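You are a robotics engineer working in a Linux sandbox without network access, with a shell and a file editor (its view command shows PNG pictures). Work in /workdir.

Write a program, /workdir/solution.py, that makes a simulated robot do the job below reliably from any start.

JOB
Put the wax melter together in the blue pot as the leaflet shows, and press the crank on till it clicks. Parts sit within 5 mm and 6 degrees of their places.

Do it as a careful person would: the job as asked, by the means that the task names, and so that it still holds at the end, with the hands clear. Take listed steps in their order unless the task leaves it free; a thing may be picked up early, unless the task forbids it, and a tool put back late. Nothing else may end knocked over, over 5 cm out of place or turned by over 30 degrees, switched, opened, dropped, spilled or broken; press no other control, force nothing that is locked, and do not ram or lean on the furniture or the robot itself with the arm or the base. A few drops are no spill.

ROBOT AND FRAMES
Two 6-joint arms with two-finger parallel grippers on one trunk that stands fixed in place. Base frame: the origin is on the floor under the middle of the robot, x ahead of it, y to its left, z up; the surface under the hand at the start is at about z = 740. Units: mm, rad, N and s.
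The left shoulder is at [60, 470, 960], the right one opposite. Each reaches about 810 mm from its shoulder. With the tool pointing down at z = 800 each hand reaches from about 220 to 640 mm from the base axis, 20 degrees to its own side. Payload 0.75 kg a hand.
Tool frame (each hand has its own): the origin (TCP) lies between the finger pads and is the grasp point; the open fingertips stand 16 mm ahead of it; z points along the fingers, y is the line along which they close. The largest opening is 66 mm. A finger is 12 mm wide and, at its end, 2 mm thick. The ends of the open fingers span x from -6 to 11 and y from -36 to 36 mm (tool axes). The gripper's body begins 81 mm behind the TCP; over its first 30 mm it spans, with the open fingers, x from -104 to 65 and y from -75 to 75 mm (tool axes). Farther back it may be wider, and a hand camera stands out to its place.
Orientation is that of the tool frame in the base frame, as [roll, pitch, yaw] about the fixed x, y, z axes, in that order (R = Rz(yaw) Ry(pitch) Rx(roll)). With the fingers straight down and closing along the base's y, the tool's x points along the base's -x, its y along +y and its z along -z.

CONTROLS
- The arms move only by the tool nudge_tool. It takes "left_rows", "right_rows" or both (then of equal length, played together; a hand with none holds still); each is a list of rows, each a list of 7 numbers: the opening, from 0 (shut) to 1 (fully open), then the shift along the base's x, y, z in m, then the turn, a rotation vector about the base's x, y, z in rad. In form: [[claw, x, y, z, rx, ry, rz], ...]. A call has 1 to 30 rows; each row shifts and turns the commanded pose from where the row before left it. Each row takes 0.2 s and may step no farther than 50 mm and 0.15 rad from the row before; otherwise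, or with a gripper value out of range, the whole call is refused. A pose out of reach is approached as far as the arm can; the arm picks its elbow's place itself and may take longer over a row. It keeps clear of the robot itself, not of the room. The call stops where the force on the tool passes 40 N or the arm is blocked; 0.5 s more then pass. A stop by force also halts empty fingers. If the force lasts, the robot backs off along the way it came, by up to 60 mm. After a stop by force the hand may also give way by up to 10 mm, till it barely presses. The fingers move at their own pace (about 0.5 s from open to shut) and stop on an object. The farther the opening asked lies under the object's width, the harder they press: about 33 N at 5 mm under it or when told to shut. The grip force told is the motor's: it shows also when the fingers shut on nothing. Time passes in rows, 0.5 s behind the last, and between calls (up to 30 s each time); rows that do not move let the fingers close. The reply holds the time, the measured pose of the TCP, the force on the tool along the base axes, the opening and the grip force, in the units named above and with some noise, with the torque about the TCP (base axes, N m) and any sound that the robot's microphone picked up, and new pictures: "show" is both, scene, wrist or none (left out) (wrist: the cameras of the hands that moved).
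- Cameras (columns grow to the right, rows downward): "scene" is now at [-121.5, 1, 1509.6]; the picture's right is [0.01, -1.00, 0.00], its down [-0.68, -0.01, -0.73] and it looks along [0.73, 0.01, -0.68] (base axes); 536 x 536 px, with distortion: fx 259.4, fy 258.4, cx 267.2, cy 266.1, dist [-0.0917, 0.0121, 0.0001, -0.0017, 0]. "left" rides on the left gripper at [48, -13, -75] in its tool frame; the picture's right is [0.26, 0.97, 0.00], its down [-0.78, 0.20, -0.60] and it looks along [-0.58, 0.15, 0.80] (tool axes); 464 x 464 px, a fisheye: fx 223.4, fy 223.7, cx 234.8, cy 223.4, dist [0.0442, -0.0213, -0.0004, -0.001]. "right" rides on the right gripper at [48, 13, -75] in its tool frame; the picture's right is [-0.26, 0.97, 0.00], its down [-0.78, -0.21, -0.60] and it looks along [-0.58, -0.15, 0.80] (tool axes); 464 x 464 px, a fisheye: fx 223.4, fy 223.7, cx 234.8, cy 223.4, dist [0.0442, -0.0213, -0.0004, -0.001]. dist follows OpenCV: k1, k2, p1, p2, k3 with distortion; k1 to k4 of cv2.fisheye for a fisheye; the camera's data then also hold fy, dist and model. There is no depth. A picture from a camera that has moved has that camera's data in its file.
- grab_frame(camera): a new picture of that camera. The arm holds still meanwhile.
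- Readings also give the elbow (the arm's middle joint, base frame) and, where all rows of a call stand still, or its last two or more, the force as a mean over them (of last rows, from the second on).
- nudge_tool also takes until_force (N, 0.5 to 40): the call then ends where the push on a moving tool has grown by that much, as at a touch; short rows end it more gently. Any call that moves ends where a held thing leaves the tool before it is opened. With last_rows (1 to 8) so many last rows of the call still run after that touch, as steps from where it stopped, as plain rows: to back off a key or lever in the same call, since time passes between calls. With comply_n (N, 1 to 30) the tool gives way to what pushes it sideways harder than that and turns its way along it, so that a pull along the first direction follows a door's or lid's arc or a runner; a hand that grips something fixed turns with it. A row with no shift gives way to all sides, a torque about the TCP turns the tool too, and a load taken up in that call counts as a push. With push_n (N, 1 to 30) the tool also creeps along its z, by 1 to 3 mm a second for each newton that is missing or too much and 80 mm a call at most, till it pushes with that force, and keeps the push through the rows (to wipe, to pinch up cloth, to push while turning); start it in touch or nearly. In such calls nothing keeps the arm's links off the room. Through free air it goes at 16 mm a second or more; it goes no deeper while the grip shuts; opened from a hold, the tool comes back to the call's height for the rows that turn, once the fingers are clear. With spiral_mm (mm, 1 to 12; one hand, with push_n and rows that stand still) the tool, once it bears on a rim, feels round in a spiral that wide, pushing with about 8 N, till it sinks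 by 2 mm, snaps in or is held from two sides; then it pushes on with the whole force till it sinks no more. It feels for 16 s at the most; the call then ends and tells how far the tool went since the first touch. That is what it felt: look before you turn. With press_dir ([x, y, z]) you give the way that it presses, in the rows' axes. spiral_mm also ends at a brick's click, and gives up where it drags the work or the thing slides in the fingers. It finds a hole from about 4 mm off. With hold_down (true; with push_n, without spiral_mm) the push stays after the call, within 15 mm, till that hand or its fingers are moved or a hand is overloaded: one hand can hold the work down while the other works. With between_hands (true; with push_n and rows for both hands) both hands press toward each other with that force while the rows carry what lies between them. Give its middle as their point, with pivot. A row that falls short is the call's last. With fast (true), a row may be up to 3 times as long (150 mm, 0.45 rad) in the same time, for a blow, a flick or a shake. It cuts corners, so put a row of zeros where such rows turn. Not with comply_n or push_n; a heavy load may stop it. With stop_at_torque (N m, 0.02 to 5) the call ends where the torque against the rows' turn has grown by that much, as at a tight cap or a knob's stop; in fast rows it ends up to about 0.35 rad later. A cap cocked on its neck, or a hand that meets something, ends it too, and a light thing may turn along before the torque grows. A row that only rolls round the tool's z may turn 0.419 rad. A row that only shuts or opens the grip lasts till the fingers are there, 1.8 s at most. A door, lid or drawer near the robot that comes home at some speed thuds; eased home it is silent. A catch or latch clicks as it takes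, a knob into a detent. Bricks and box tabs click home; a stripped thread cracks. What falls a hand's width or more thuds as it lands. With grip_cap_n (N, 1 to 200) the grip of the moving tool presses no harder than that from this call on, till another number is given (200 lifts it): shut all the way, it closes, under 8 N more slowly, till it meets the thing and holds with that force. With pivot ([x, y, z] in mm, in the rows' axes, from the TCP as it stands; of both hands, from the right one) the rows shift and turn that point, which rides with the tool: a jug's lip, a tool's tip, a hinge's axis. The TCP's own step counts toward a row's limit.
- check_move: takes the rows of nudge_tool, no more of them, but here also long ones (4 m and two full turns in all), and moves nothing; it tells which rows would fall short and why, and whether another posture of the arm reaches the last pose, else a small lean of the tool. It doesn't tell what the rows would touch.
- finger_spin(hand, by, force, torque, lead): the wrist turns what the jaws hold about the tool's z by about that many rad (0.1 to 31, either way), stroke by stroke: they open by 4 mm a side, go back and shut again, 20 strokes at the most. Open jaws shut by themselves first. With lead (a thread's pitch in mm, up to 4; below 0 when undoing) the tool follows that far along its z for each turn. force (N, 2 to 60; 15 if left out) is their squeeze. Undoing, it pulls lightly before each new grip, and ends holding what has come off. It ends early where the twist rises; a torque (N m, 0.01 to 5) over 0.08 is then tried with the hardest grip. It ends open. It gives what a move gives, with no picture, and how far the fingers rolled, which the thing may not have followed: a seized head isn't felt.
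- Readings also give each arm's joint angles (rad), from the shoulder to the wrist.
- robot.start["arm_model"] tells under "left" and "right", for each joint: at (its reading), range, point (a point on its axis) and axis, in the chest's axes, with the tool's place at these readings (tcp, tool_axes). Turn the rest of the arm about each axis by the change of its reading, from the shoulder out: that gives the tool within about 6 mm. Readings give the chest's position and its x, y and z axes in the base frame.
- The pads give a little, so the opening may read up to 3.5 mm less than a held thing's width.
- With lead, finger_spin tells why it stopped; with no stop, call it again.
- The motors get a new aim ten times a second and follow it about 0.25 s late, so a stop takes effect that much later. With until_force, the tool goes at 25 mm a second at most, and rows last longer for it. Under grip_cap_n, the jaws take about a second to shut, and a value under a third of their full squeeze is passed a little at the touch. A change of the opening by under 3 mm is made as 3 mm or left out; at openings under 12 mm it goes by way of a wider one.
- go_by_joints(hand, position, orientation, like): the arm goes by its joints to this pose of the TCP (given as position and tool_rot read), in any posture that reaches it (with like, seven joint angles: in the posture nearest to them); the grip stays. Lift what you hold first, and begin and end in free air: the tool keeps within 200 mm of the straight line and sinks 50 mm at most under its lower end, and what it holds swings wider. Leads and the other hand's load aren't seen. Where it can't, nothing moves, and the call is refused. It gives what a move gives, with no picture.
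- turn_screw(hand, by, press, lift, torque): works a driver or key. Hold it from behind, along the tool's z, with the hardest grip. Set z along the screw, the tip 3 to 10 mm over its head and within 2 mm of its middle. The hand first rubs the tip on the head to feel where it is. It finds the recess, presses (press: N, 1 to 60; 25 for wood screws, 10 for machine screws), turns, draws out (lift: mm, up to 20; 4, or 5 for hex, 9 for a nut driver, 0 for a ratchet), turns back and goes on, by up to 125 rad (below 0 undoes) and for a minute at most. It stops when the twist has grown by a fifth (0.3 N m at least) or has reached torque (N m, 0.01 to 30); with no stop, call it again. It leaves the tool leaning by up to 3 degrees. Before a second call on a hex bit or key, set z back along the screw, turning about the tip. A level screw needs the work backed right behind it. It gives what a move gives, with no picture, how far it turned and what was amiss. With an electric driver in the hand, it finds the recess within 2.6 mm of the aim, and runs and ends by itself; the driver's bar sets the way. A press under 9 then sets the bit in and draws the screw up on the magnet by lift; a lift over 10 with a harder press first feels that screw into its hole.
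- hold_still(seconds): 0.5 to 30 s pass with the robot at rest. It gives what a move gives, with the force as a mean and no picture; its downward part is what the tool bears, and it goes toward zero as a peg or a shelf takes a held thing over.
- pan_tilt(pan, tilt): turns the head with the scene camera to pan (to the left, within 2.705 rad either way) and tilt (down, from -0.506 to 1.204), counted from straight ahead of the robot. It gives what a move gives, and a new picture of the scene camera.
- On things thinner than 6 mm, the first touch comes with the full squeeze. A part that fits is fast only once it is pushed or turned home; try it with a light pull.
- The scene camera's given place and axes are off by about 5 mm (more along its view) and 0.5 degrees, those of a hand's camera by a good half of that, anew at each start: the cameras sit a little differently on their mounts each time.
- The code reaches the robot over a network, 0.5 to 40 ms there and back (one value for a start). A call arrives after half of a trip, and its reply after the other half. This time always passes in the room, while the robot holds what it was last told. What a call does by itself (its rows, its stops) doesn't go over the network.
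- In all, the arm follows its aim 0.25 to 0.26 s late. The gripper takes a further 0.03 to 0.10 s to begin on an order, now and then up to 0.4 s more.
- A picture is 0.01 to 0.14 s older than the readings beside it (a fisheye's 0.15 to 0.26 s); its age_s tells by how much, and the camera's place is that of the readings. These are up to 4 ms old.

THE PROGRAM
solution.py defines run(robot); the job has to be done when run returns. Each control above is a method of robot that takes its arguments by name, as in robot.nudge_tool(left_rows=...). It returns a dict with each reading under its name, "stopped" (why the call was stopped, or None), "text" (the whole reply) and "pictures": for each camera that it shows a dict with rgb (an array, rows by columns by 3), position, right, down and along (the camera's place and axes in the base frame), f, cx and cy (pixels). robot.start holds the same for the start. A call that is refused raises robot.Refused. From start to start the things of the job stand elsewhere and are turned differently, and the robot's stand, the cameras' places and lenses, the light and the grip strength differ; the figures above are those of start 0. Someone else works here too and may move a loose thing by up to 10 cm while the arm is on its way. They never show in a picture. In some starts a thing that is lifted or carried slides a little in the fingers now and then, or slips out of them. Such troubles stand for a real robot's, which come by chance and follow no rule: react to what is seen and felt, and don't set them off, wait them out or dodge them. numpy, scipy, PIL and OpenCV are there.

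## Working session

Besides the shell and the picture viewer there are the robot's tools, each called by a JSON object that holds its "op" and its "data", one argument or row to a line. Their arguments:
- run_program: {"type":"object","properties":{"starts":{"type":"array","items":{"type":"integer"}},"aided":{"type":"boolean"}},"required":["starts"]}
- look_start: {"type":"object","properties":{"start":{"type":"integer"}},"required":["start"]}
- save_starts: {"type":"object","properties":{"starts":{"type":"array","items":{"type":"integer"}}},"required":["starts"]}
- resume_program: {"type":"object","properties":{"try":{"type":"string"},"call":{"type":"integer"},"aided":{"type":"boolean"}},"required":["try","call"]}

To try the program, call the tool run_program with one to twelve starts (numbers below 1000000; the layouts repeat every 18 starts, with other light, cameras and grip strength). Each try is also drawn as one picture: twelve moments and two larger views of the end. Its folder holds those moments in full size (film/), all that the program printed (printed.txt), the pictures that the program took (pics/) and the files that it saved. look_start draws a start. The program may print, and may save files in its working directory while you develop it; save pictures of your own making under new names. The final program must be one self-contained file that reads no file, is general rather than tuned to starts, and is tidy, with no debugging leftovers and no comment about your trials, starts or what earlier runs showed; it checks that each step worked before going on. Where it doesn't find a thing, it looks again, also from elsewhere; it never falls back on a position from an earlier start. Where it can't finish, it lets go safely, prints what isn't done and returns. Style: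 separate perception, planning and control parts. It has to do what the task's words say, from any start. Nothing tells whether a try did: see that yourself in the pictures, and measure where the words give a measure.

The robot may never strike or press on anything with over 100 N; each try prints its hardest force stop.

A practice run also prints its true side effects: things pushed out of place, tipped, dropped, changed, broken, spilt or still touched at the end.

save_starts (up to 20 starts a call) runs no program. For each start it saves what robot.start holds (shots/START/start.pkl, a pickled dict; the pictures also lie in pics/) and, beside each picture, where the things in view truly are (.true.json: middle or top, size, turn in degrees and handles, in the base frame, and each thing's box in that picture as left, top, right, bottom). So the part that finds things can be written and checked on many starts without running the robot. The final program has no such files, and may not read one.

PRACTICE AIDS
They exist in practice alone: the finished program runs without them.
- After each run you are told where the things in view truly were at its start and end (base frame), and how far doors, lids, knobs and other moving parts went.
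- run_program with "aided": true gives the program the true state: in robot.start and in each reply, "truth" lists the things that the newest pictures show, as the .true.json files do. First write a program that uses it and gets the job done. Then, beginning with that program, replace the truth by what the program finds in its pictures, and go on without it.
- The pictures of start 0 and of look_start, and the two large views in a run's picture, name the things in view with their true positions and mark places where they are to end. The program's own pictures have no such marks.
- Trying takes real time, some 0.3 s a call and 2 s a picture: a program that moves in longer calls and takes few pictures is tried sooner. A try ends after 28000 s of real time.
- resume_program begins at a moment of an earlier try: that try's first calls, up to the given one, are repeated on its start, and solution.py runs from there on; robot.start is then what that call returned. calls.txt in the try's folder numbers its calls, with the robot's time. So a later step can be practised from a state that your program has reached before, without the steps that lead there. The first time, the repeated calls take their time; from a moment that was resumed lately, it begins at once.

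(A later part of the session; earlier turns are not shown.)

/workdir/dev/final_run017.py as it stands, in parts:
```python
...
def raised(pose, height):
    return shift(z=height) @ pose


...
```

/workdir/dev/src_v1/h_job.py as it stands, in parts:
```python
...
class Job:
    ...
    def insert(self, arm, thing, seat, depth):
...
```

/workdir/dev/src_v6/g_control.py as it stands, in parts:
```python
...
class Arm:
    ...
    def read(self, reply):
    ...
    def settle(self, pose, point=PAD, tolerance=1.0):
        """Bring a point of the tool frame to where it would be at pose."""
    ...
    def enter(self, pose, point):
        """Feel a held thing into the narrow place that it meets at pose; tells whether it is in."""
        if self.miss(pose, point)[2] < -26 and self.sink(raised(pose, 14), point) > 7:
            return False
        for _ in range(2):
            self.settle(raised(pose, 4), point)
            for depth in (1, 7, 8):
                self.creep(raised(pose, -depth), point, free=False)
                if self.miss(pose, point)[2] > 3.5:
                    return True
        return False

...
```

```bash
cd /workdir && cat src/c_shapes.py src/e_search.py
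```

```text
# Each shape stands on z = 0 about its own axis.  Once assembled, x of every
# part points to the pot's post, and the thermometer's needle along y.
POT_RADIUS, POT_HEIGHT, POST_X, HANDLE_Y = 75.0, 85.0, 88.0, 105.2
PORT_Y, BOSS_Y, KNOB_X = 34.0, -39.0, -54.0
BLOCK_HEIGHT, LID_TOP, DIAL_Z = 32.0, 11.4, 71.0
BLOCK_HOLES = {"stirrer": (0, 30, 5), "thermometer": (0, -61, 4.5)}
TRAY_HALF = (149.3, 124.7)
STALKED = ("stirrer", "thermometer")
BULKY = ("pot", "wax pot", "lid")

SHAPES = {
    "tray": [Rim(*TRAY_HALF, 25.5, 12.4)],
    "block": [box((-27.5, 27.5), (-85, 85), (0, BLOCK_HEIGHT), ()), Rim(27.6, 85.2, 5.5, BLOCK_HEIGHT)],
    "pot": [Turned([(0, 0), (74.9, 0), (POT_RADIUS, POT_HEIGHT), (73.4, POT_HEIGHT), (72, 5), (0, 5)]),
            Turned([(3.9, 73.7), (3.9, 130), (2.1, 135), (0, 135)], shift(POST_X), soft=(1,)),
            box((75, 96.4), (-8.5, 8.5), (60, 73.7), (0, 1, 2))]
           + [rod((-19, s * HANDLE_Y, 69), (19, s * HANDLE_Y, 69), 3.6) for s in (-1, 1)]
           + [rod((x, s * 77, 69), (x, s * 98, 69), 3.6) for s in (-1, 1) for x in (-24.2, 24.2)],
    "trivet": [Turned([(69, 0), (69, 14.9), (65.9, 14.9), (65.9, 0)]),
               box((-4.8, 4.8), (-64, 64), (0, 13.6), (1, 3))],
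    "wax pot": [Turned([(0, 0), (59.7, 0), (60, 58.6), (70.8, 58.6), (70.8, 59.6), (60, 59.6),
                        (60, 95), (58.3, 95), (57.1, 3), (0, 3)], soft=(2, 3)),
                Turned([(12.7, 3), (12.9, 29.1), (9.8, 29.1), (4.1, 24)])],
    "stirrer": [Turned([(0, 0), (3.9, 0), (3.9, 139), (2.9, 142), (0, 142)], soft=(2,)),
                box((-1.2, 1.2), (4, 47), (30, 45), (1, 2, 3)),
                box((-1.2, 1.2), (-47, -4), (30, 45), (0, 1, 3))],
    "lid": [Turned([(0, 0), (54, 0), (54, 9.4), (64, 9.4), (64, 11.4), (0, 11.4)], soft=(1, 2)),
            Turned([(9.9, 11.4), (9.9, 45.3), (4.6, 45.3), (4.6, 11.4)]),
            Turned([(16.2, 11.4), (16.2, 11.41)], shift(y=PORT_Y), soft=(0,)),
            Turned([(6.9, 11.4), (6.9, 23.4), (4.8, 23.4), (2.5, 20.5)], shift(y=BOSS_Y), soft=(3,)),
            prism([(63, -14.2), (96, -14.2), (102, -8.2), (102, 8.2), (96, 14.2), (63, 14.2)], 9.4, 11.4, range(5)),
            Turned([(6, 11.4), (6, 11.41)], shift(POST_X), soft=(0,))],
    "strainer": [Turned([(0, 0), (12, 0), (15.8, 4), (15.8, 20), (20, 20), (20, 32), (15, 32),
                         (12.9, 29.8), (12.9, 2), (0, 2)])],
    "stopper": [Turned([(0, 0), (9.7, 0), (11.7, 9.7), (17, 9.7), (17, 12.4), (6.9, 12.4), (6.9, 22), (0, 22)])],
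    "thermometer": [Turned([(0, 0), (1.8, 0), (1.8, 59), (15, 59), (15, 69.1), (14, DIAL_Z), (0, DIAL_Z)])],
    "crank": [Turned([(7.6, 9.4), (8.6, 29.6), (6.1, 36), (0, 36)], shift(KNOB_X), soft=(1,)),
              box((-61.6, -9), (-6.6, 6.6), (1, 9.4), (0, 2, 3)),
              Turned([(0, 10), (4, 10), (5.1, 0), (9.8, 0), (9.8, 18.8), (7.9, 21.2), (0, 21.2)])],
}


def ring(radius, z):
    return arc_samples(1.0, z)[::2, :3] * (radius, radius, 1)


# Points that show a known colour.  The first set of each shape and its first
# solid are round about the place where it is sought.
PAINT = {
    "pot": [("blue", ring(66, 75))],
    "wax pot": [("grey", ring(50, 94))],
    "stirrer": [("grey", np.array([(-4, 0, z) for z in range(10, 140, 16)]
                                  + [(-2, y, 37) for y in (-40, -20, 20, 40)]))],
    "lid": [("grey", ring(56, 11.5)), ("grey", ring(9, 11.5) + (POST_X, 0, 0))],
    "strainer": [("brass", ring(17, 31))],
    "stopper": [("red", ring(12, 11))],
    "thermometer": [("white", ring(9, DIAL_Z)), ("grey", ring(10, 59))],
    "crank": [("red", ring(4, 23) + (KNOB_X, 0, 0)), ("grey", ring(5, 12))],
}

# The turn after which a shape's edges look the same again; 0 for round ones.
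SYMMETRY = {"pot": 2 * math.pi, "trivet": math.pi, "wax pot": 0, "stirrer": math.pi, "lid": 2 * math.pi,
            "strainer": 0, "stopper": 0, "thermometer": 0, "crank": 2 * math.pi, "block": math.pi}


def toppled(name, degrees):
    """A round part tipped over so far, with its middle above the origin."""
    radii, heights = SHAPES[name][0].outline.T
    pose = turn_y(degrees * DEG) @ shift(z=-heights.max() / 2)
    return raised(pose, -apply(pose, np.column_stack([radii, 0 * radii, heights]))[:, 2].min())


# How each part may rest on a tray or on what lies there; first as it is laid out.
POSTURES = {
    "trivet": [shift()], "wax pot": [shift()], "lid": [shift()],
    "stirrer": [shift(z=5), shift(z=BLOCK_HEIGHT)] + [raised(toppled("stirrer", 90), z) for z in (0, LID_TOP)],
    "thermometer": [shift(z=4.5), toppled("thermometer", 180), toppled("thermometer", 90)],
    "strainer": [shift(), toppled("strainer", 78), toppled("strainer", 180)],
    "stopper": [shift(), toppled("stopper", 44), toppled("stopper", 136)],
    "crank": [shift(-KNOB_X)] + [shift(z=9) @ turn_x(s * 88 * DEG) @ shift(-KNOB_X, 0, -23) for s in (-1, 1)],
}

# One finger in the tool's frame, with the tip of its pad at y = 0.
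FINGER_BLADE = np.array([(9.5, 0, 16), (-0.2, 0, 16), (9.5, 2.8, 16), (-0.2, 2.8, 16),
                         (-24, 6.6, -50), (20.6, 25.8, -39), (20.6, 5.4, -39), (-24, 25, -50)])
FINGER_ROOT = np.array([(x, y, z) for y in (6, 25.5) for x, z in
                        ((20.5, -39), (29, -48), (29.5, -54), (21, -72), (-18, -72), (-23, -50))])
FINGER = [Convex(FINGER_BLADE, []), Convex(FINGER_ROOT, [])]
PAD = np.array([4.7, 0.0, 11.0])
FINGERTIP = np.array([4.7, 0.0, 16.0])

# The rest of the hand: its body, the camera, the bracket opposite and the wrist.
HAND = [box((-35, 35), (-72, 72), (-125, -74)), box((30, 66), (-30, 30), (-110, -62)),
        box((-104, -30), (-30, 30), (-150, -81)), box((-40, 40), (-40, 40), (-230, -125))]
HAND_CORNERS = np.vstack([solid.corners for solid in HAND]
                         + [(FINGER_BLADE + (0, FULL_OPENING / 2, 0)) * (1, s, 1) for s in (-1, 1)])


def has_colour(colours, name):
    hue, saturation, value = np.moveaxis(cv2.cvtColor(colours, cv2.COLOR_RGB2HSV), -1, 0)
    if name in ("grey", "white"):
        return (saturation < 0.25) & (value > (0.6 if name == "white" else 0))
    middle, width, least = {"teal": (185, 21, 0.2), "blue": (222, 14, 0.35),
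                            "red": (355, 18, 0.25), "brass": (60, 25, 0.3)}[name]
    return (abs(wrapped(hue - middle, 360)) < width) & (saturation > least)


def grid(*spans):
    """All combinations of steps, for each axis given as (half width, step)."""
    axes = [np.arange(-int(half / step), int(half / step) + 1) * step for half, step in spans]
    points = np.array(list(itertools.product(*axes)), float)
    return np.pad(points, ((0, 0), (0, 3 - len(spans))))


def edge_scores(outline, shifts):
    """How well the picture's edges run along an outline, for each shift of its thing."""
    view, thing = outline.view, outline.thing
    some = np.unique(np.linspace(0, len(outline) - 1, 90).astype(int))
    pixels = view.project(apply(thing.pose, outline.points[some]) + shifts[:, None], thing.holder)
    x, y = outline.across[some].T
    along = (sample(view.grain, pixels) * np.column_stack([x * x - y * y, 2 * x * y])).sum(axis=2)
    return along @ outline.weight[some] / outline.weight[some].sum()


def paint_of(thing):
    """A thing's painted points; the upright stirrer has none, as it mirrors what is round it."""
    if thing.name == "stirrer" and not is_level(thing.pose):
        return []
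    return PAINT.get(thing.name, [])[:None if thing.solids == SHAPES[thing.name] else 1]


def paint_scores(views, thing, others, shifts):
    """The share of a thing's painted points that show their colour, for each shift."""
    shares, weights = [], []
    for colour, points in paint_of(thing):
        good, total = np.full(len(shifts), 0.5), 1
        for view in views:
            seen = apply(view.seen_pose(thing), points)
            clear = view.in_frame(view.pixels(seen)) & ~view.hidden(seen, set(others) - {thing})
            if clear.any():
                spots = apply(thing.pose, points[clear]) + shifts[:, None]
                good += has_colour(view.colours(view.project(spots, thing.holder)), colour).sum(axis=1)
                total += clear.sum()
        shares.append(good / total)
        weights.append(min(total, 8))
    return np.average(shares, 0, weights) if shares else np.ones(len(shifts))


def shift_scores(views, things, shifts, others):
    """How well things, the first one's colour included, fit the views after each shift."""
    good, total = np.zeros(len(shifts)), 8.0 * len(views)
    for outline in outlines_of(views, things, others):
        good += edge_scores(outline, shifts) * outline.weight.sum()
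        total += outline.weight.sum()
    return (good / total + 0.3) * (paint_scores(views, things[0], others, shifts) + 0.3)


def best_shift(views, thing, pose, shifts, others):
    """The score and the pose of the best fitting of the shifts from a pose."""
    thing.put(pose, holder=thing.holder)
    scores = shift_scores(views, [thing], shifts, others)
    return scores.max(), shift(*shifts[scores.argmax()]) @ pose


def best_pose(views, thing, poses, others, shifts=np.zeros((1, 3))):
    """The best fitting of some poses and of the shifts from them."""
    return max((best_shift(views, thing, pose, shifts, others) for pose in poses), key=lambda find: find[0])[1]


def strongest(finds, count, apart):
    """The poses of the best of the (score, pose) pairs that lie apart from each other."""
    chosen = []
    for _, pose in sorted(finds, key=lambda find: -find[0]):
        gaps = (length(difference(pose, other) * (1, 1, 1, 50, 50, 50)) for other in chosen)
        if len(chosen) < count and all(gap > apart for gap in gaps):
            chosen.append(pose)
    return chosen


def likeness(views, thing, others=()):
    """How well a thing's edges and colours show where it is taken to be, 0 to 1."""
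    paint = paint_scores(views, thing, others, np.zeros((1, 3)))[0]
    return agreement(views, thing, others) * min(1.0, 0.3 + paint)


def turns_near(thing, reach):
    """Its pose at each degree within reach, if its edges tell how it is turned."""
    reach = reach if SYMMETRY[thing.name] or is_lying(thing.pose) else 0
    return [spun(thing.pose, degrees * DEG) for degrees in sorted(range(-reach, reach + 1), key=abs)]


def loosen(thing, pose, mm, height, tilt):
    """Put a resting thing at pose, with some play in the ways that it can move."""
    if is_lying(pose):
        play = loose((mm, mm, 1.5), 5)
    else:
        play = loose((mm, mm, height), (tilt, tilt, 3 if SYMMETRY[thing.name] else 0.01))
    thing.put(pose, play, pivot=apply(pose, thing.middle))


def track(views, thing, others, mm=12, degrees=9):
    """Fit a resting thing that is within so many mm and degrees of its pose; returns its likeness."""
    if mm > 3:
        thing.put(best_pose(views, thing, [thing.pose], others, grid((mm, 1.5), (mm, 1.5))))
    pose = best_pose(views, thing, turns_near(thing, degrees), others, grid(*[(min(mm, 3), 1)] * 2))
    loosen(thing, pose, 3, 0.7, 0.8 if thing.name in STALKED else 0.3)
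    fit(views, [thing], [thing.play], others)
    return likeness(views, thing, others)


def track_lean(views, thing, others, pivot, mm, degrees):
    """Fit a thing that may lean in its seat, about a point of its own, within so many mm and degrees."""
    about, step = shift(*pivot), degrees / 4
    poses = [thing.pose @ about @ motion(np.pad(lean * DEG, (3, 0))) @ inverse(about)
             for lean in sorted(grid((degrees, step), (degrees, step)), key=length)]
    pose = best_pose(views, thing, poses, others, grid(*[(mm, mm / 3)] * 3))
    thing.put(pose, loose(mm / 3, (step, step, 2 if SYMMETRY[thing.name] else 0.01)), pivot=apply(pose, pivot))
    fit(views, [thing], [thing.play], others, (4, 3, 2))


def track_stack(views, things, heights, others):
    """Fit things that rest on one another at known heights: as one, then those on show each by itself."""
    for thing, z in zip(things, heights):
        thing.put(at_height(upright(thing.pose @ shift(*thing.middle)) @ shift(*-thing.middle), z))
    shown = [thing for thing in things if thing.name in BULKY or thing is things[-1]]
    shifts = grid((10.5, 1.5), (10.5, 1.5))
    moved = shift(*shifts[shift_scores(views, shown, shifts, others).argmax()])
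    together, pivot = loose((3, 3, 2), (0.3, 0.3, 2)), things[0].position + (0, 0, POT_HEIGHT)
    for thing in things:
        thing.put(moved @ thing.pose, together, pivot=pivot)
    fit(views, shown, [together], others, (5, 4, 3, 2))
    for thing in things:
        play = loose((0.6, 0.6, 0.15), (0.1, 0.1, 0.3 if SYMMETRY[thing.name] else 0.01))
        thing.put(thing.pose, play, pivot=apply(thing.pose, thing.middle))
    fit(views, shown, [thing.play for thing in shown], others, (3, 2, 2))


def pivoted(pose, axis, reach, step):
    """A pose in the tool frame, turned about the pads by each step within reach degrees."""
    return [shift(*PAD) @ motion(np.pad(axis, (3, 0)) * degrees * DEG) @ shift(*-PAD) @ pose
            for degrees in sorted(range(-reach, reach + 1, step), key=abs)]


def track_held(view, thing, others):
    """Fit a thing in the fingers, where it may have turned, slid or swung; returns its likeness."""
    def fitted(pose):
        turns = pivoted(pose, pose[:3, 2], 20 if SYMMETRY[thing.name] else 0, 1)
        pose = best_pose([view], thing, turns, others, grid((2, 1), (1, 1)))
        thing.put(pose, loose((1.5, 0.7, 1.5), (1, 2, 2)), view.hand, PAD)
        fit([view], [thing], [thing.play], others, (7, 5, 4, 3, 2))
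        return likeness([view], thing, others), thing.pose

    expected = thing.pose
    score, pose = fitted(expected)
    if score < 0.6:
        swings = pivoted(expected, (0, 1, 0), 30, 3)
        slid = fitted(best_pose([view], thing, swings, others, grid((9, 1.5), (1, 1), (12, 1.5))))
        if slid[0] > score + 0.07:
            score, pose = slid
    thing.put(pose, holder=view.hand)
    return score


def likely_poses(views, name, posture, centre, radius, others):
    """Where in a level square a thing may be in a posture.

    Its round part is sought first, tile by tile, and then its turn; a long lying thing is sought whole.
    """
    tile, whole = 50.0, name in STALKED and is_level(posture)
    key = Thing(name, posture, SHAPES[name][:None if whole else 1])
    spots = [best_shift(views, key, shift(*centre[:2]) @ shift(*corner) @ turn_z(yaw) @ posture,
                        grid(*[(tile / 2, 3.5 if whole else 2.5)] * 2), others)
             for corner in grid(*[(radius + tile / 2, tile)] * 2)
             for yaw in (np.arange(0, 2 * math.pi, 8 / key.radius) if whole else [0])]
    if whole:
        return strongest(spots, 4, 15)
    top = max(score for score, _ in spots)
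    period, span = (2 * math.pi, (24, 3)) if abs(posture[2, 2]) < 0.9 else (SYMMETRY[name] or DEG, (6, 2))
    finds = [best_shift(views, Thing(name, spot), spot @ inverse(posture) @ turn_z(yaw) @ posture,
                        grid(span, span), others)
             for spot in strongest([s for s in spots if s[0] > 0.8 * top], 3, 20)
             for yaw in np.arange(0, period, 6 * DEG)]
    return strongest(finds, 3, 12)


def seek(views, name, postures, centre, radius, others=()):
    """Search a level square for a thing in one of some postures; returns its likeness and the thing."""
    found = []
    for posture in postures:
        for pose in likely_poses(views, name, posture, centre, radius, others):
            thing = Thing(name, pose)
            if name in STALKED and is_lying(pose):
                track_lean(views, thing, others, thing.middle, 9, 20)
            found.append((track(views, thing, others), thing))
        if max(score for score, _ in found) > (0.53 if name == "thermometer" else 0.7):
            break
    return max(found, key=lambda find: find[0])


def patches(view, colour, z, least_area):
    """The outlines, on the level z, of the large patches of a colour."""
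    step = 3.0
    x, y = np.meshgrid(np.arange(120, 950, step), np.arange(-800, 800, step))
    pixels = view.project(np.dstack([x, y, np.full_like(x, z)]))
    mask = (has_colour(view.colours(pixels), colour) & view.in_frame(pixels)).astype(np.uint8)
    mask = cv2.morphologyEx(mask, cv2.MORPH_OPEN, np.ones((3, 3), np.uint8))
    mask = cv2.morphologyEx(mask, cv2.MORPH_CLOSE, np.ones((7, 7), np.uint8))
    contours = cv2.findContours(mask, cv2.RETR_EXTERNAL, cv2.CHAIN_APPROX_NONE)[0]
    hulls = [(cv2.convexHull(c)[:, 0] * step + (120, -800)).astype(np.float32) for c in contours]
    return sorted((h for h in hulls if cv2.contourArea(h) > least_area), key=cv2.contourArea)[::-1]


def find_trays(view):
    """The teal trays that the head's camera sees, from left to right."""
    trays = []
    for patch in patches(view, "teal", TABLE_Z + 12, 45000)[:2]:
        centre, (width, depth), angle = cv2.minAreaRect(patch)
        tray = Thing("tray", shift(*centre, TABLE_Z) @ turn_z((angle + 90 * (depth > width)) * DEG))
        fit([view], [tray], [tray.play], reaches=(4, 3, 2), by_tint=True)
        trays.append(tray)
    return sorted(trays, key=lambda tray: -tray.position[1])


def find_pot(view):
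    """The blue pot as the head's camera sees it, or None."""
    for patch in patches(view, "blue", TABLE_Z + POT_HEIGHT / 2, 9000)[:1]:
        return seek([view], "pot", [shift(z=TABLE_Z)], cv2.minAreaRect(patch)[0], 20)[1]
    return None


def find_block(views, thermometer, others):
    """The wooden block in which the thermometer stands."""
    block, hole = Thing("block", shift()), shift(*BLOCK_HOLES["thermometer"][:2])
    poses = [shift(*thermometer.position[:2], TRAY_Z) @ turn_z(yaw) @ inverse(hole) for yaw in FULL_CIRCLE]
    block.put(best_pose(views, block, poses, others, grid((2, 2), (2, 2))))
    fit(views, [block], [block.play], others)
    return block


def seek_in_block(views, name, block, others):
    """Look for a part in its hole in the block; returns its likeness and the part."""
    thing = Thing(name, block.pose @ shift(*BLOCK_HOLES[name]))
    thing.put(best_pose(views, thing, turns_near(thing, 90), others, grid((2, 1), (2, 1))))
    return track(views, thing, others, 2), thing


def has_strayed(view, pot):
    """Whether the head's camera shows the pot's blue beside the place where it should be."""
    regions = []
    for margin in (16, 110):
        corners = view.project(pot.position + np.vstack([ring(POT_RADIUS + margin, z) for z in (0, POT_HEIGHT)]))
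        hull = cv2.convexHull(np.round(corners).astype(np.int32))
        regions.append(cv2.fillConvexPoly(np.zeros(view.image.shape[:2], np.uint8), hull, 1))
    stray = has_colour(view.image, "blue") * (regions[1] - regions[0])
    return cv2.morphologyEx(stray, cv2.MORPH_OPEN, np.ones((3, 3), np.uint8)).sum() > 60


def calibrate_mount(views):
    """Find how a hand's camera sits from where the fingers show in its pictures."""
    shifts = grid((8, 1), (8, 1), (8, 2))
    scores = sum(edge_scores(outline, shifts) for view in views
                 for outline in outlines_of([view], view.fingers, []))
    mount = views[0].errors.mount
    mount.value[:3] -= shifts[scores.argmax()] @ views[0].mount[:3, :3]
    fit(views, [], [mount], reaches=(4, 3, 2), fingers=True)


def dial_colours(view, thermometer, points):
    """Red, green and blue at points (x, y) of the thermometer's dial, and where it is hidden."""
    seen = apply(view.seen_pose(thermometer), np.dstack([points, np.full(points.shape[:2], DIAL_Z)]))
    hidden = view.hidden(seen.reshape(-1, 3), []).reshape(points.shape[:2])
    return (*np.moveaxis(view.colours(view.pixels(seen)), -1, 0), hidden)


def read_dial(views, thermometer):
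    """Turn the thermometer's pose as the red needle points from its black hub."""
    square = np.dstack(np.meshgrid(*[np.arange(-4, 4.1, 0.25)] * 2))
    angles = np.arange(0, 360, 1.5) * DEG
    spokes = np.dstack([-np.sin(angles), np.cos(angles)]).swapaxes(0, 1) * np.arange(3.5, 9.1, 0.5)[:, None]
    redness = np.zeros(len(angles))
    for view in views:
        red = dial_colours(view, thermometer, square)[0]
        dark = np.maximum((red.min() + np.median(red)) / 2 - red, 1e-9)[..., None]
        red, green, blue, hidden = dial_colours(view, thermometer, spokes + (dark * square).sum((0, 1)) / dark.sum())
        tint = 2 * red - green - blue
        redness += ((tint - np.median(tint)) * ~hidden).sum(axis=1)
    around = wrapped(angles - angles[redness.argmax()])
    weight = np.maximum(redness - 0.4 * redness.max(), 0) * (abs(around) < 0.5)
    needle = angles[redness.argmax()] + around @ weight / (weight.sum() + 1e-12)
    thermometer.put(thermometer.pose @ turn_z(needle), holder=thermometer.holder)
```

```bash
cd /workdir && cat dev/ed.py && python3 - <<'E'
import sys; sys.path.insert(0,'dev')
p='src/g_control.py'; s=open(p).read()
old='''        for _ in range(2):
            self.settle(raised(pose, 4), point)
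            for depth in (1, 7, 8):
'''
new='''        for depths in ((1, 7, 8), (1, 7, 11, 14)):
            self.settle(raised(pose, 4), point)
            for depth in depths:
'''
assert s.count(old)==1; open(p,'w').write(s.replace(old,new))
E
./build.sh
```

```text
def sub(path, pairs):
    path='/workdir/'+path
    s=open(path).read()
    for a,b in pairs:
        if isinstance(a,tuple):
            i=s.index(a[0]); j=s.index(a[1],i) if a[1] else len(s); s=s[:i]+b+s[j:]
        else:
            assert s.count(a)==1,(path,a,s.count(a)); s=s.replace(a,b)
    open(path,'w').write(s)
2085 solution.py
```

{"op": "run_program", "data": {
  "starts": [82,83,85,86,87,88,89,90,91,92,93,94],
  "aided": true
}}

```text
start 82: the program ran to its end; ended at 718 s after 410 calls; force stops 0; side effects: none; picture: runs/019_start82/film.png
truly, at the start (base frame, mm): water pot middle [495.0, -13.0, 807.0], turned 129.0 degrees; trivet middle [378.0, 242.0, 751.0], turned -90.0 degrees; wax pot middle [516.0, 306.0, 791.0], turned -90.0 degrees; stirrer middle [326.0, -268.0, 820.0], turned -90.0 degrees; melter lid middle [465.0, -278.0, 766.0], turned -90.0 degrees; wax strainer middle [493.0, 195.0, 760.0], turned -142.0 degrees; stopper middle [363.0, 352.0, 755.0], turned -90.0 degrees; dial thermometer middle [327.0, -359.0, 784.0], turned -90.0 degrees; crank middle [480.0, -388.0, 762.0], turned -90.0 degrees; pot tray middle [448.0, 270.0, 746.0], turned -90.0 degrees; stirrer block middle [326.0, -298.0, 760.0], turned -90.0 degrees; lid tray middle [421.0, -313.0, 746.0], turned -90.0 degrees
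truly, at the end (base frame, mm): water pot middle [424.0, 10.0, 807.0], turned 119.0 degrees; wax pot middle [434.0, 15.0, 807.0], turned -125.0 degrees; melter lid middle [418.0, 6.0, 870.0], turned 119.0 degrees; wax strainer middle [451.0, -16.0, 855.0], turned -159.0 degrees; stopper middle [451.0, -16.0, 874.0], turned -129.0 degrees; dial thermometer middle [417.0, 48.0, 848.0], turned 119.0 degrees; crank middle [459.0, 28.0, 914.0], turned 119.0 degrees; stirrer block middle [324.0, -299.0, 760.0], turned -90.0 degrees; pot tray middle [448.0, 270.0, 746.0], turned -90.0 degrees; lid tray middle [421.0, -313.0, 746.0], turned -90.0 degrees
298 Trying again, as the thermometer has turned.
369 ! ['heard: snap']
407 The wax melter is put together.
410 clock 718.2 cpu 80 wall 884

start 83: the program ran to its end; ended at 813 s after 476 calls; force stops 0; side effects: none; picture: runs/019_start83/film.png
truly, at the start (base frame, mm): water pot middle [554.0, -4.0, 807.0], turned 110.0 degrees; trivet middle [437.0, 246.0, 751.0], turned -91.0 degrees; wax pot middle [576.0, 307.0, 791.0], turned -91.0 degrees; stirrer middle [386.0, -310.0, 820.0], turned -83.0 degrees; melter lid middle [525.0, -302.0, 766.0], turned -83.0 degrees; wax strainer middle [578.0, 173.0, 760.0], turned 75.0 degrees; stopper middle [424.0, 356.0, 755.0], turned -91.0 degrees; dial thermometer middle [398.0, -400.0, 784.0], turned -83.0 degrees; crank middle [584.0, -392.0, 753.0], turned 31.0 degrees; stirrer block middle [389.0, -340.0, 760.0], turned -83.0 degrees; pot tray middle [507.0, 272.0, 746.0], turned -91.0 degrees; lid tray middle [486.0, -342.0, 746.0], turned -83.0 degrees
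truly, at the end (base frame, mm): water pot middle [559.0, -6.0, 807.0], turned 120.0 degrees; wax pot middle [569.0, -1.0, 807.0], turned -171.0 degrees; melter lid middle [553.0, -10.0, 870.0], turned 119.0 degrees; wax strainer middle [587.0, -30.0, 855.0], turned 82.0 degrees; stopper middle [587.0, -30.0, 874.0], turned -129.0 degrees; dial thermometer middle [551.0, 33.0, 848.0], turned 120.0 degrees; crank middle [594.0, 13.0, 914.0], turned 120.0 degrees; stirrer block middle [389.0, -340.0, 760.0], turned -82.0 degrees; lid tray middle [486.0, -342.0, 746.0], turned -83.0 degrees; pot tray middle [507.0, 272.0, 746.0], turned -91.0 degrees
433 ! ['heard: snap']
472 The wax melter is put together.
476 clock 813.4 cpu 93 wall 1026

start 85: the program ran to its end; ended at 702 s after 421 calls; force stops 0; side effects: none; picture: runs/019_start85/film.png
truly, at the start (base frame, mm): water pot middle [515.0, -29.0, 807.0], turned -98.0 degrees; trivet middle [382.0, 233.0, 751.0], turned -88.0 degrees; wax pot middle [517.0, 301.0, 791.0], turned -88.0 degrees; stirrer middle [337.0, -282.0, 820.0], turned -83.0 degrees; melter lid middle [476.0, -275.0, 766.0], turned -83.0 degrees; wax strainer middle [543.0, 162.0, 760.0], turned -137.0 degrees; stopper middle [363.0, 342.0, 755.0], turned -88.0 degrees; dial thermometer middle [348.0, -372.0, 784.0], turned -83.0 degrees; crank middle [504.0, -383.0, 762.0], turned -83.0 degrees; stirrer block middle [340.0, -312.0, 760.0], turned -83.0 degrees; lid tray middle [437.0, -315.0, 746.0], turned -83.0 degrees; pot tray middle [451.0, 263.0, 746.0], turned -88.0 degrees
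truly, at the end (base frame, mm): water pot middle [517.0, -33.0, 807.0], turned -107.0 degrees; trivet middle [508.0, -31.0, 752.0], turned -107.0 degrees; wax pot middle [507.0, -31.0, 807.0], turned -148.0 degrees; stirrer middle [507.0, -31.0, 835.0], turned -106.0 degrees; melter lid middle [525.0, -36.0, 870.0], turned -106.0 degrees; wax strainer middle [517.0, 1.0, 855.0], turned 161.0 degrees; stopper middle [517.0, 1.0, 874.0], turned -173.0 degrees; dial thermometer middle [497.0, -68.0, 848.0], turned -106.0 degrees; crank middle [481.0, -23.0, 914.0], turned -107.0 degrees; stirrer block middle [339.0, -313.0, 760.0], turned -83.0 degrees; lid tray middle [437.0, -315.0, 746.0], turned -83.0 degrees; pot tray middle [451.0, 263.0, 746.0], turned -88.0 degrees
372 ! ['heard: snap']
417 The wax melter is put together.
421 clock 701.8 cpu 87 wall 928

start 86: the program ran to its end; ended at 696 s after 420 calls; force stops 0; side effects: none; picture: runs/019_start86/film.png
truly, at the start (base frame, mm): water pot middle [434.0, -24.0, 807.0], turned 92.0 degrees; trivet middle [328.0, 242.0, 751.0], turned -90.0 degrees; wax pot middle [466.0, 306.0, 791.0], turned -90.0 degrees; stirrer middle [289.0, -264.0, 820.0], turned -90.0 degrees; melter lid middle [428.0, -274.0, 766.0], turned -90.0 degrees; wax strainer middle [464.0, 181.0, 760.0], turned -47.0 degrees; stopper middle [313.0, 352.0, 755.0], turned -90.0 degrees; dial thermometer middle [289.0, -355.0, 784.0], turned -90.0 degrees; crank middle [442.0, -384.0, 762.0], turned -90.0 degrees; pot tray middle [398.0, 270.0, 746.0], turned -90.0 degrees; stirrer block middle [289.0, -294.0, 760.0], turned -90.0 degrees; lid tray middle [384.0, -309.0, 746.0], turned -90.0 degrees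; melter leaflet middle [724.0, -39.0, 873.0], turned -105.0 degrees
truly, at the end (base frame, mm): water pot middle [437.0, -26.0, 807.0], turned 91.0 degrees; wax pot middle [449.0, -27.0, 807.0], turned -133.0 degrees; stirrer middle [450.0, -26.0, 835.0], turned -89.0 degrees; melter lid middle [431.0, -26.0, 870.0], turned 89.0 degrees; wax strainer middle [449.0, -59.0, 855.0], turned -92.0 degrees; stopper middle [450.0, -59.0, 874.0], turned -158.0 degrees; dial thermometer middle [450.0, 13.0, 848.0], turned 90.0 degrees; crank middle [477.0, -24.0, 914.0], turned 93.0 degrees; stirrer block middle [288.0, -295.0, 760.0], turned -90.0 degrees; lid tray middle [384.0, -309.0, 746.0], turned -90.0 degrees; pot tray middle [398.0, 270.0, 746.0], turned -90.0 degrees
372 ! ['heard: snap']
416 The wax melter is put together.
420 clock 695.9 cpu 86 wall 909

start 87: the program ran to its end; ended at 760 s after 441 calls; force stops 0; side effects: none; picture: runs/019_start87/film.png
truly, at the start (base frame, mm): water pot middle [435.0, -15.0, 807.0], turned -91.0 degrees; trivet middle [328.0, 242.0, 751.0], turned -90.0 degrees; wax pot middle [466.0, 306.0, 791.0], turned -90.0 degrees; stirrer middle [303.0, -265.0, 820.0], turned -90.0 degrees; melter lid middle [442.0, -275.0, 766.0], turned -90.0 degrees; wax strainer middle [439.0, 189.0, 760.0], turned 88.0 degrees; stopper middle [313.0, 352.0, 755.0], turned -90.0 degrees; dial thermometer middle [304.0, -356.0, 784.0], turned -90.0 degrees; crank middle [457.0, -385.0, 762.0], turned -90.0 degrees; stirrer block middle [303.0, -295.0, 760.0], turned -90.0 degrees; pot tray middle [398.0, 270.0, 746.0], turned -90.0 degrees; lid tray middle [398.0, -310.0, 746.0], turned -90.0 degrees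; melter leaflet middle [738.0, -34.0, 873.0], turned -93.0 degrees
truly, at the end (base frame, mm): water pot middle [509.0, -53.0, 807.0], turned -98.0 degrees; wax pot middle [498.0, -53.0, 807.0], turned -119.0 degrees; melter lid middle [517.0, -55.0, 870.0], turned -98.0 degrees; wax strainer middle [503.0, -18.0, 855.0], turned 34.0 degrees; stopper middle [503.0, -18.0, 874.0], turned -168.0 degrees; dial thermometer middle [493.0, -90.0, 848.0], turned -98.0 degrees; crank middle [471.0, -49.0, 914.0], turned -99.0 degrees; stirrer block middle [303.0, -295.0, 760.0], turned -90.0 degrees; lid tray middle [398.0, -310.0, 746.0], turned -90.0 degrees; pot tray middle [398.0, 270.0, 746.0], turned -90.0 degrees
52 Trying again, as the pot is no longer where it was.
391 ! ['heard: snap']
437 The wax melter is put together.
441 clock 759.7 cpu 96 wall 1006

start 88: the program ran to its end; ended at 706 s after 426 calls; force stops 0; side effects: none; picture: runs/019_start88/film.png
truly, at the start (base frame, mm): water pot middle [463.0, -92.0, 807.0], turned -83.0 degrees; trivet middle [328.0, 142.0, 751.0], turned -90.0 degrees; wax pot middle [466.0, 206.0, 791.0], turned -90.0 degrees; stirrer middle [299.0, -363.0, 820.0], turned -94.0 degrees; melter lid middle [437.0, -383.0, 766.0], turned -94.0 degrees; wax strainer middle [438.0, 76.0, 760.0], turned -66.0 degrees; stopper middle [313.0, 252.0, 755.0], turned -90.0 degrees; dial thermometer middle [293.0, -454.0, 784.0], turned -94.0 degrees; crank middle [444.0, -494.0, 762.0], turned -94.0 degrees; pot tray middle [398.0, 170.0, 746.0], turned -90.0 degrees; stirrer block middle [297.0, -393.0, 760.0], turned -94.0 degrees; lid tray middle [391.0, -415.0, 746.0], turned -94.0 degrees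; melter leaflet middle [705.0, -88.0, 873.0], turned -91.0 degrees
truly, at the end (base frame, mm): water pot middle [467.0, -95.0, 807.0], turned -81.0 degrees; trivet middle [457.0, -98.0, 752.0], turned -81.0 degrees; wax pot middle [457.0, -96.0, 807.0], turned -126.0 degrees; stirrer middle [456.0, -96.0, 835.0], turned -79.0 degrees; melter lid middle [476.0, -92.0, 870.0], turned -81.0 degrees; wax strainer middle [452.0, -62.0, 855.0], turned -103.0 degrees; stopper middle [453.0, -62.0, 874.0], turned -126.0 degrees; dial thermometer middle [464.0, -133.0, 848.0], turned -80.0 degrees; crank middle [430.0, -99.0, 914.0], turned -82.0 degrees; stirrer block middle [296.0, -393.0, 760.0], turned -94.0 degrees; lid tray middle [391.0, -415.0, 746.0], turned -94.0 degrees
377 ! ['heard: snap']
422 The wax melter is put together.
426 clock 705.5 cpu 91 wall 934

start 89: the program ran to its end; ended at 687 s after 423 calls; force stops 0; side effects: none; picture: runs/019_start89/film.png
truly, at the start (base frame, mm): water pot middle [448.0, -57.0, 807.0], turned -76.0 degrees; trivet middle [328.0, 192.0, 751.0], turned -90.0 degrees; wax pot middle [466.0, 256.0, 791.0], turned -90.0 degrees; stirrer middle [294.0, -317.0, 820.0], turned -90.0 degrees; melter lid middle [433.0, -327.0, 766.0], turned -90.0 degrees; wax strainer middle [525.0, 123.0, 760.0], turned 15.0 degrees; stopper middle [313.0, 302.0, 755.0], turned -90.0 degrees; dial thermometer middle [294.0, -408.0, 784.0], turned -90.0 degrees; crank middle [447.0, -437.0, 762.0], turned -90.0 degrees; stirrer block middle [294.0, -347.0, 760.0], turned -90.0 degrees; lid tray middle [389.0, -362.0, 746.0], turned -90.0 degrees; pot tray middle [398.0, 220.0, 746.0], turned -90.0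 degrees; melter leaflet middle [734.0, -48.0, 873.0], turned -87.0 degrees
truly, at the end (base frame, mm): water pot middle [451.0, -58.0, 807.0], turned -75.0 degrees; trivet middle [442.0, -60.0, 752.0], turned -75.0 degrees; wax pot middle [440.0, -61.0, 807.0], turned -121.0 degrees; stirrer middle [440.0, -61.0, 835.0], turned -76.0 degrees; melter lid middle [458.0, -55.0, 871.0], turned -74.0 degrees; wax strainer middle [430.0, -28.0, 855.0], turned 28.0 degrees; stopper middle [430.0, -29.0, 874.0], turned -120.0 degrees; dial thermometer middle [451.0, -97.0, 848.0], turned -74.0 degrees; crank middle [413.0, -67.0, 914.0], turned -76.0 degrees; stirrer block middle [291.0, -348.0, 760.0], turned -90.0 degrees; lid tray middle [389.0, -362.0, 746.0], turned -90.0 degrees; pot tray middle [398.0, 220.0, 746.0], turned -90.0 degrees
375 ! ['heard: snap']
419 The wax melter is put together.
423 clock 687.2 cpu 86 wall 899

start 90: the program ran to its end; ended at 771 s after 439 calls; force stops 0; side effects: none; picture: runs/019_start90/film.png
truly, at the start (base frame, mm): water pot middle [537.0, 18.0, 807.0], turned -167.0 degrees; trivet middle [378.0, 242.0, 751.0], turned -90.0 degrees; wax pot middle [516.0, 306.0, 791.0], turned -90.0 degrees; stirrer middle [353.0, -265.0, 820.0], turned -90.0 degrees; melter lid middle [492.0, -275.0, 766.0], turned -90.0 degrees; wax strainer middle [541.0, 201.0, 760.0], turned -84.0 degrees; stopper middle [363.0, 352.0, 755.0], turned -90.0 degrees; dial thermometer middle [354.0, -356.0, 784.0], turned -90.0 degrees; crank middle [537.0, -392.0, 753.0], turned 17.0 degrees; pot tray middle [448.0, 270.0, 746.0], turned -90.0 degrees; stirrer block middle [353.0, -295.0, 760.0], turned -90.0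 degrees; lid tray middle [448.0, -310.0, 746.0], turned -90.0 degrees
truly, at the end (base frame, mm): water pot middle [534.0, 17.0, 807.0], turned -172.0 degrees; wax pot middle [533.0, 28.0, 807.0], turned -124.0 degrees; melter lid middle [536.0, 10.0, 870.0], turned -171.0 degrees; wax strainer middle [567.0, 34.0, 855.0], turned -53.0 degrees; stopper middle [567.0, 34.0, 874.0], turned -59.0 degrees; dial thermometer middle [495.0, 24.0, 848.0], turned -171.0 degrees; crank middle [530.0, 56.0, 914.0], turned -173.0 degrees; stirrer block middle [352.0, -295.0, 760.0], turned -90.0 degrees; lid tray middle [448.0, -310.0, 746.0], turned -90.0 degrees; pot tray middle [448.0, 270.0, 746.0], turned -90.0 degrees
392 ! ['heard: snap']
435 The wax melter is put together.
439 clock 771.3 cpu 102 wall 974

start 91: the program ran to its end; ended at 709 s after 411 calls; force stops 0; side effects: none; picture: runs/019_start91/film.png
truly, at the start (base frame, mm): water pot middle [460.0, -23.0, 807.0], turned -129.0 degrees; trivet middle [328.0, 242.0, 751.0], turned -90.0 degrees; wax pot middle [466.0, 306.0, 791.0], turned -90.0 degrees; stirrer middle [289.0, -264.0, 820.0], turned -92.0 degrees; melter lid middle [427.0, -280.0, 766.0], turned -92.0 degrees; wax strainer middle [479.0, 177.0, 760.0], turned -166.0 degrees; stopper middle [313.0, 352.0, 755.0], turned -90.0 degrees; dial thermometer middle [285.0, -355.0, 784.0], turned -92.0 degrees; crank middle [437.0, -391.0, 762.0], turned -92.0 degrees; pot tray middle [398.0, 270.0, 746.0], turned -90.0 degrees; stirrer block middle [287.0, -294.0, 760.0], turned -92.0 degrees; lid tray middle [382.0, -313.0, 746.0], turned -92.0 degrees
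truly, at the end (base frame, mm): water pot middle [457.0, -23.0, 807.0], turned -136.0 degrees; wax pot middle [450.0, -16.0, 807.0], turned -134.0 degrees; melter lid middle [464.0, -29.0, 870.0], turned -136.0 degrees; wax strainer middle [476.0, 8.0, 855.0], turned 103.0 degrees; stopper middle [476.0, 8.0, 874.0], turned 157.0 degrees; dial thermometer middle [423.0, -42.0, 848.0], turned -136.0 degrees; crank middle [433.0, 4.0, 914.0], turned -138.0 degrees; stirrer block middle [288.0, -295.0, 760.0], turned -92.0 degrees; lid tray middle [382.0, -313.0, 746.0], turned -92.0 degrees; pot tray middle [398.0, 270.0, 746.0], turned -90.0 degrees
366 ! ['heard: snap']
407 The wax melter is put together.
411 clock 708.7 cpu 88 wall 900

start 92: the program ran to its end; ended at 974 s after 526 calls; force stops 0; side effects: none; picture: runs/019_start92/film.png
truly, at the start (base frame, mm): water pot middle [502.0, -67.0, 807.0], turned -179.0 degrees; trivet middle [377.0, 223.0, 751.0], turned -95.0 degrees; wax pot middle [520.0, 275.0, 791.0], turned -95.0 degrees; stirrer middle [343.0, -265.0, 820.0], turned -90.0 degrees; melter lid middle [482.0, -276.0, 766.0], turned -90.0 degrees; wax strainer middle [532.0, 160.0, 760.0], turned -95.0 degrees; stopper middle [372.0, 334.0, 755.0], turned -95.0 degrees; dial thermometer middle [343.0, -356.0, 784.0], turned -90.0 degrees; crank middle [506.0, -395.0, 753.0], turned -41.0 degrees; stirrer block middle [343.0, -295.0, 760.0], turned -90.0 degrees; lid tray middle [438.0, -311.0, 746.0], turned -90.0 degrees; pot tray middle [449.0, 245.0, 746.0], turned -95.0 degrees
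truly, at the end (base frame, mm): water pot middle [500.0, -69.0, 807.0], turned 172.0 degrees; wax pot middle [501.0, -56.0, 807.0], turned -126.0 degrees; stirrer middle [501.0, -55.0, 835.0], turned -2.0 degrees; melter lid middle [499.0, -74.0, 871.0], turned 172.0 degrees; wax strainer middle [535.0, -61.0, 855.0], turned -82.0 degrees; stopper middle [535.0, -62.0, 874.0], turned 98.0 degrees; dial thermometer middle [463.0, -49.0, 848.0], turned 172.0 degrees; crank middle [505.0, -28.0, 913.0], turned 172.0 degrees; stirrer block middle [343.0, -296.0, 760.0], turned -90.0 degrees; lid tray middle [438.0, -311.0, 746.0], turned -90.0 degrees; pot tray middle [449.0, 245.0, 746.0], turned -95.0 degrees
365 Trying again, as the crank is no longer where it was.
460 ! ['heard: snap']
522 Trying again, as no arm can move the pot to its place.
524 Trying again, as no arm can move the pot to its place.
524 Trying again, as no arm can move the pot to its place.
524 Trying again, as no arm can move the pot to its place.
524 Trying again, as no arm can move the pot to its place.
524 Trying again, as no arm can move the pot to its place.
524 Stopped, as no arm can move the pot to its place. Not done: putting the pot back.
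526 clock 974.3 cpu 161 wall 1179

start 93: the program ran to its end; ended at 752 s after 439 calls; force stops 0; side effects: none; picture: runs/019_start93/film.png
truly, at the start (base frame, mm): water pot middle [478.0, -15.0, 807.0], turned 67.0 degrees; trivet middle [370.0, 259.0, 751.0], turned -96.0 degrees; wax pot middle [513.0, 309.0, 791.0], turned -96.0 degrees; stirrer middle [343.0, -265.0, 820.0], turned -93.0 degrees; melter lid middle [481.0, -282.0, 766.0], turned -93.0 degrees; wax strainer middle [488.0, 199.0, 760.0], turned 138.0 degrees; stopper middle [366.0, 370.0, 755.0], turned -96.0 degrees; dial thermometer middle [339.0, -356.0, 784.0], turned -93.0 degrees; crank middle [465.0, -377.0, 753.0], turned -130.0 degrees; pot tray middle [442.0, 280.0, 746.0], turned -96.0 degrees; stirrer block middle [342.0, -295.0, 760.0], turned -93.0 degrees; lid tray middle [436.0, -315.0, 746.0], turned -93.0 degrees
truly, at the end (base frame, mm): water pot middle [482.0, -14.0, 807.0], turned 70.0 degrees; wax pot middle [493.0, -18.0, 807.0], turned -140.0 degrees; stirrer middle [494.0, -18.0, 835.0], turned -112.0 degrees; melter lid middle [476.0, -11.0, 870.0], turned 70.0 degrees; wax strainer middle [482.0, -48.0, 855.0], turned 50.0 degrees; stopper middle [482.0, -48.0, 874.0], turned -161.0 degrees; dial thermometer middle [508.0, 19.0, 848.0], turned 70.0 degrees; crank middle [519.0, -27.0, 914.0], turned 70.0 degrees; stirrer block middle [342.0, -294.0, 760.0], turned -92.0 degrees; lid tray middle [436.0, -314.0, 746.0], turned -93.0 degrees; pot tray middle [442.0, 280.0, 746.0], turned -96.0 degrees
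395 ! ['heard: snap']
436 The wax melter is put together.
439 clock 752.2 cpu 89 wall 965

start 94: the program ran to its end; ended at 743 s after 439 calls; force stops 0; side effects: none; picture: runs/019_start94/film.png
truly, at the start (base frame, mm): water pot middle [529.0, -20.0, 807.0], turned -113.0 degrees; trivet middle [379.0, 241.0, 751.0], turned -89.0 degrees; wax pot middle [517.0, 307.0, 791.0], turned -89.0 degrees; stirrer middle [353.0, -265.0, 820.0], turned -90.0 degrees; melter lid middle [492.0, -275.0, 766.0], turned -90.0 degrees; wax strainer middle [526.0, 167.0, 760.0], turned 151.0 degrees; stopper middle [363.0, 351.0, 755.0], turned -89.0 degrees; dial thermometer middle [353.0, -356.0, 784.0], turned -90.0 degrees; crank middle [524.0, -388.0, 753.0], turned -111.0 degrees; pot tray middle [449.0, 270.0, 746.0], turned -89.0 degrees; stirrer block middle [353.0, -295.0, 760.0], turned -90.0 degrees; lid tray middle [448.0, -310.0, 746.0], turned -90.0 degrees
truly, at the end (base frame, mm): water pot middle [532.0, -20.0, 807.0], turned -120.0 degrees; wax pot middle [522.0, -14.0, 807.0], turned -162.0 degrees; stirrer middle [521.0, -13.0, 835.0], turned -121.0 degrees; melter lid middle [538.0, -22.0, 871.0], turned -121.0 degrees; wax strainer middle [539.0, 17.0, 855.0], turned 50.0 degrees; stopper middle [540.0, 16.0, 874.0], turned 173.0 degrees; dial thermometer middle [502.0, -46.0, 848.0], turned -120.0 degrees; crank middle [498.0, 2.0, 914.0], turned -121.0 degrees; stirrer block middle [352.0, -295.0, 760.0], turned -90.0 degrees; lid tray middle [448.0, -310.0, 746.0], turned -90.0 degrees; pot tray middle [449.0, 270.0, 746.0], turned -89.0 degrees
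392 ! ['heard: snap']
435 The wax melter is put together.
439 clock 743.3 cpu 95 wall 938
```

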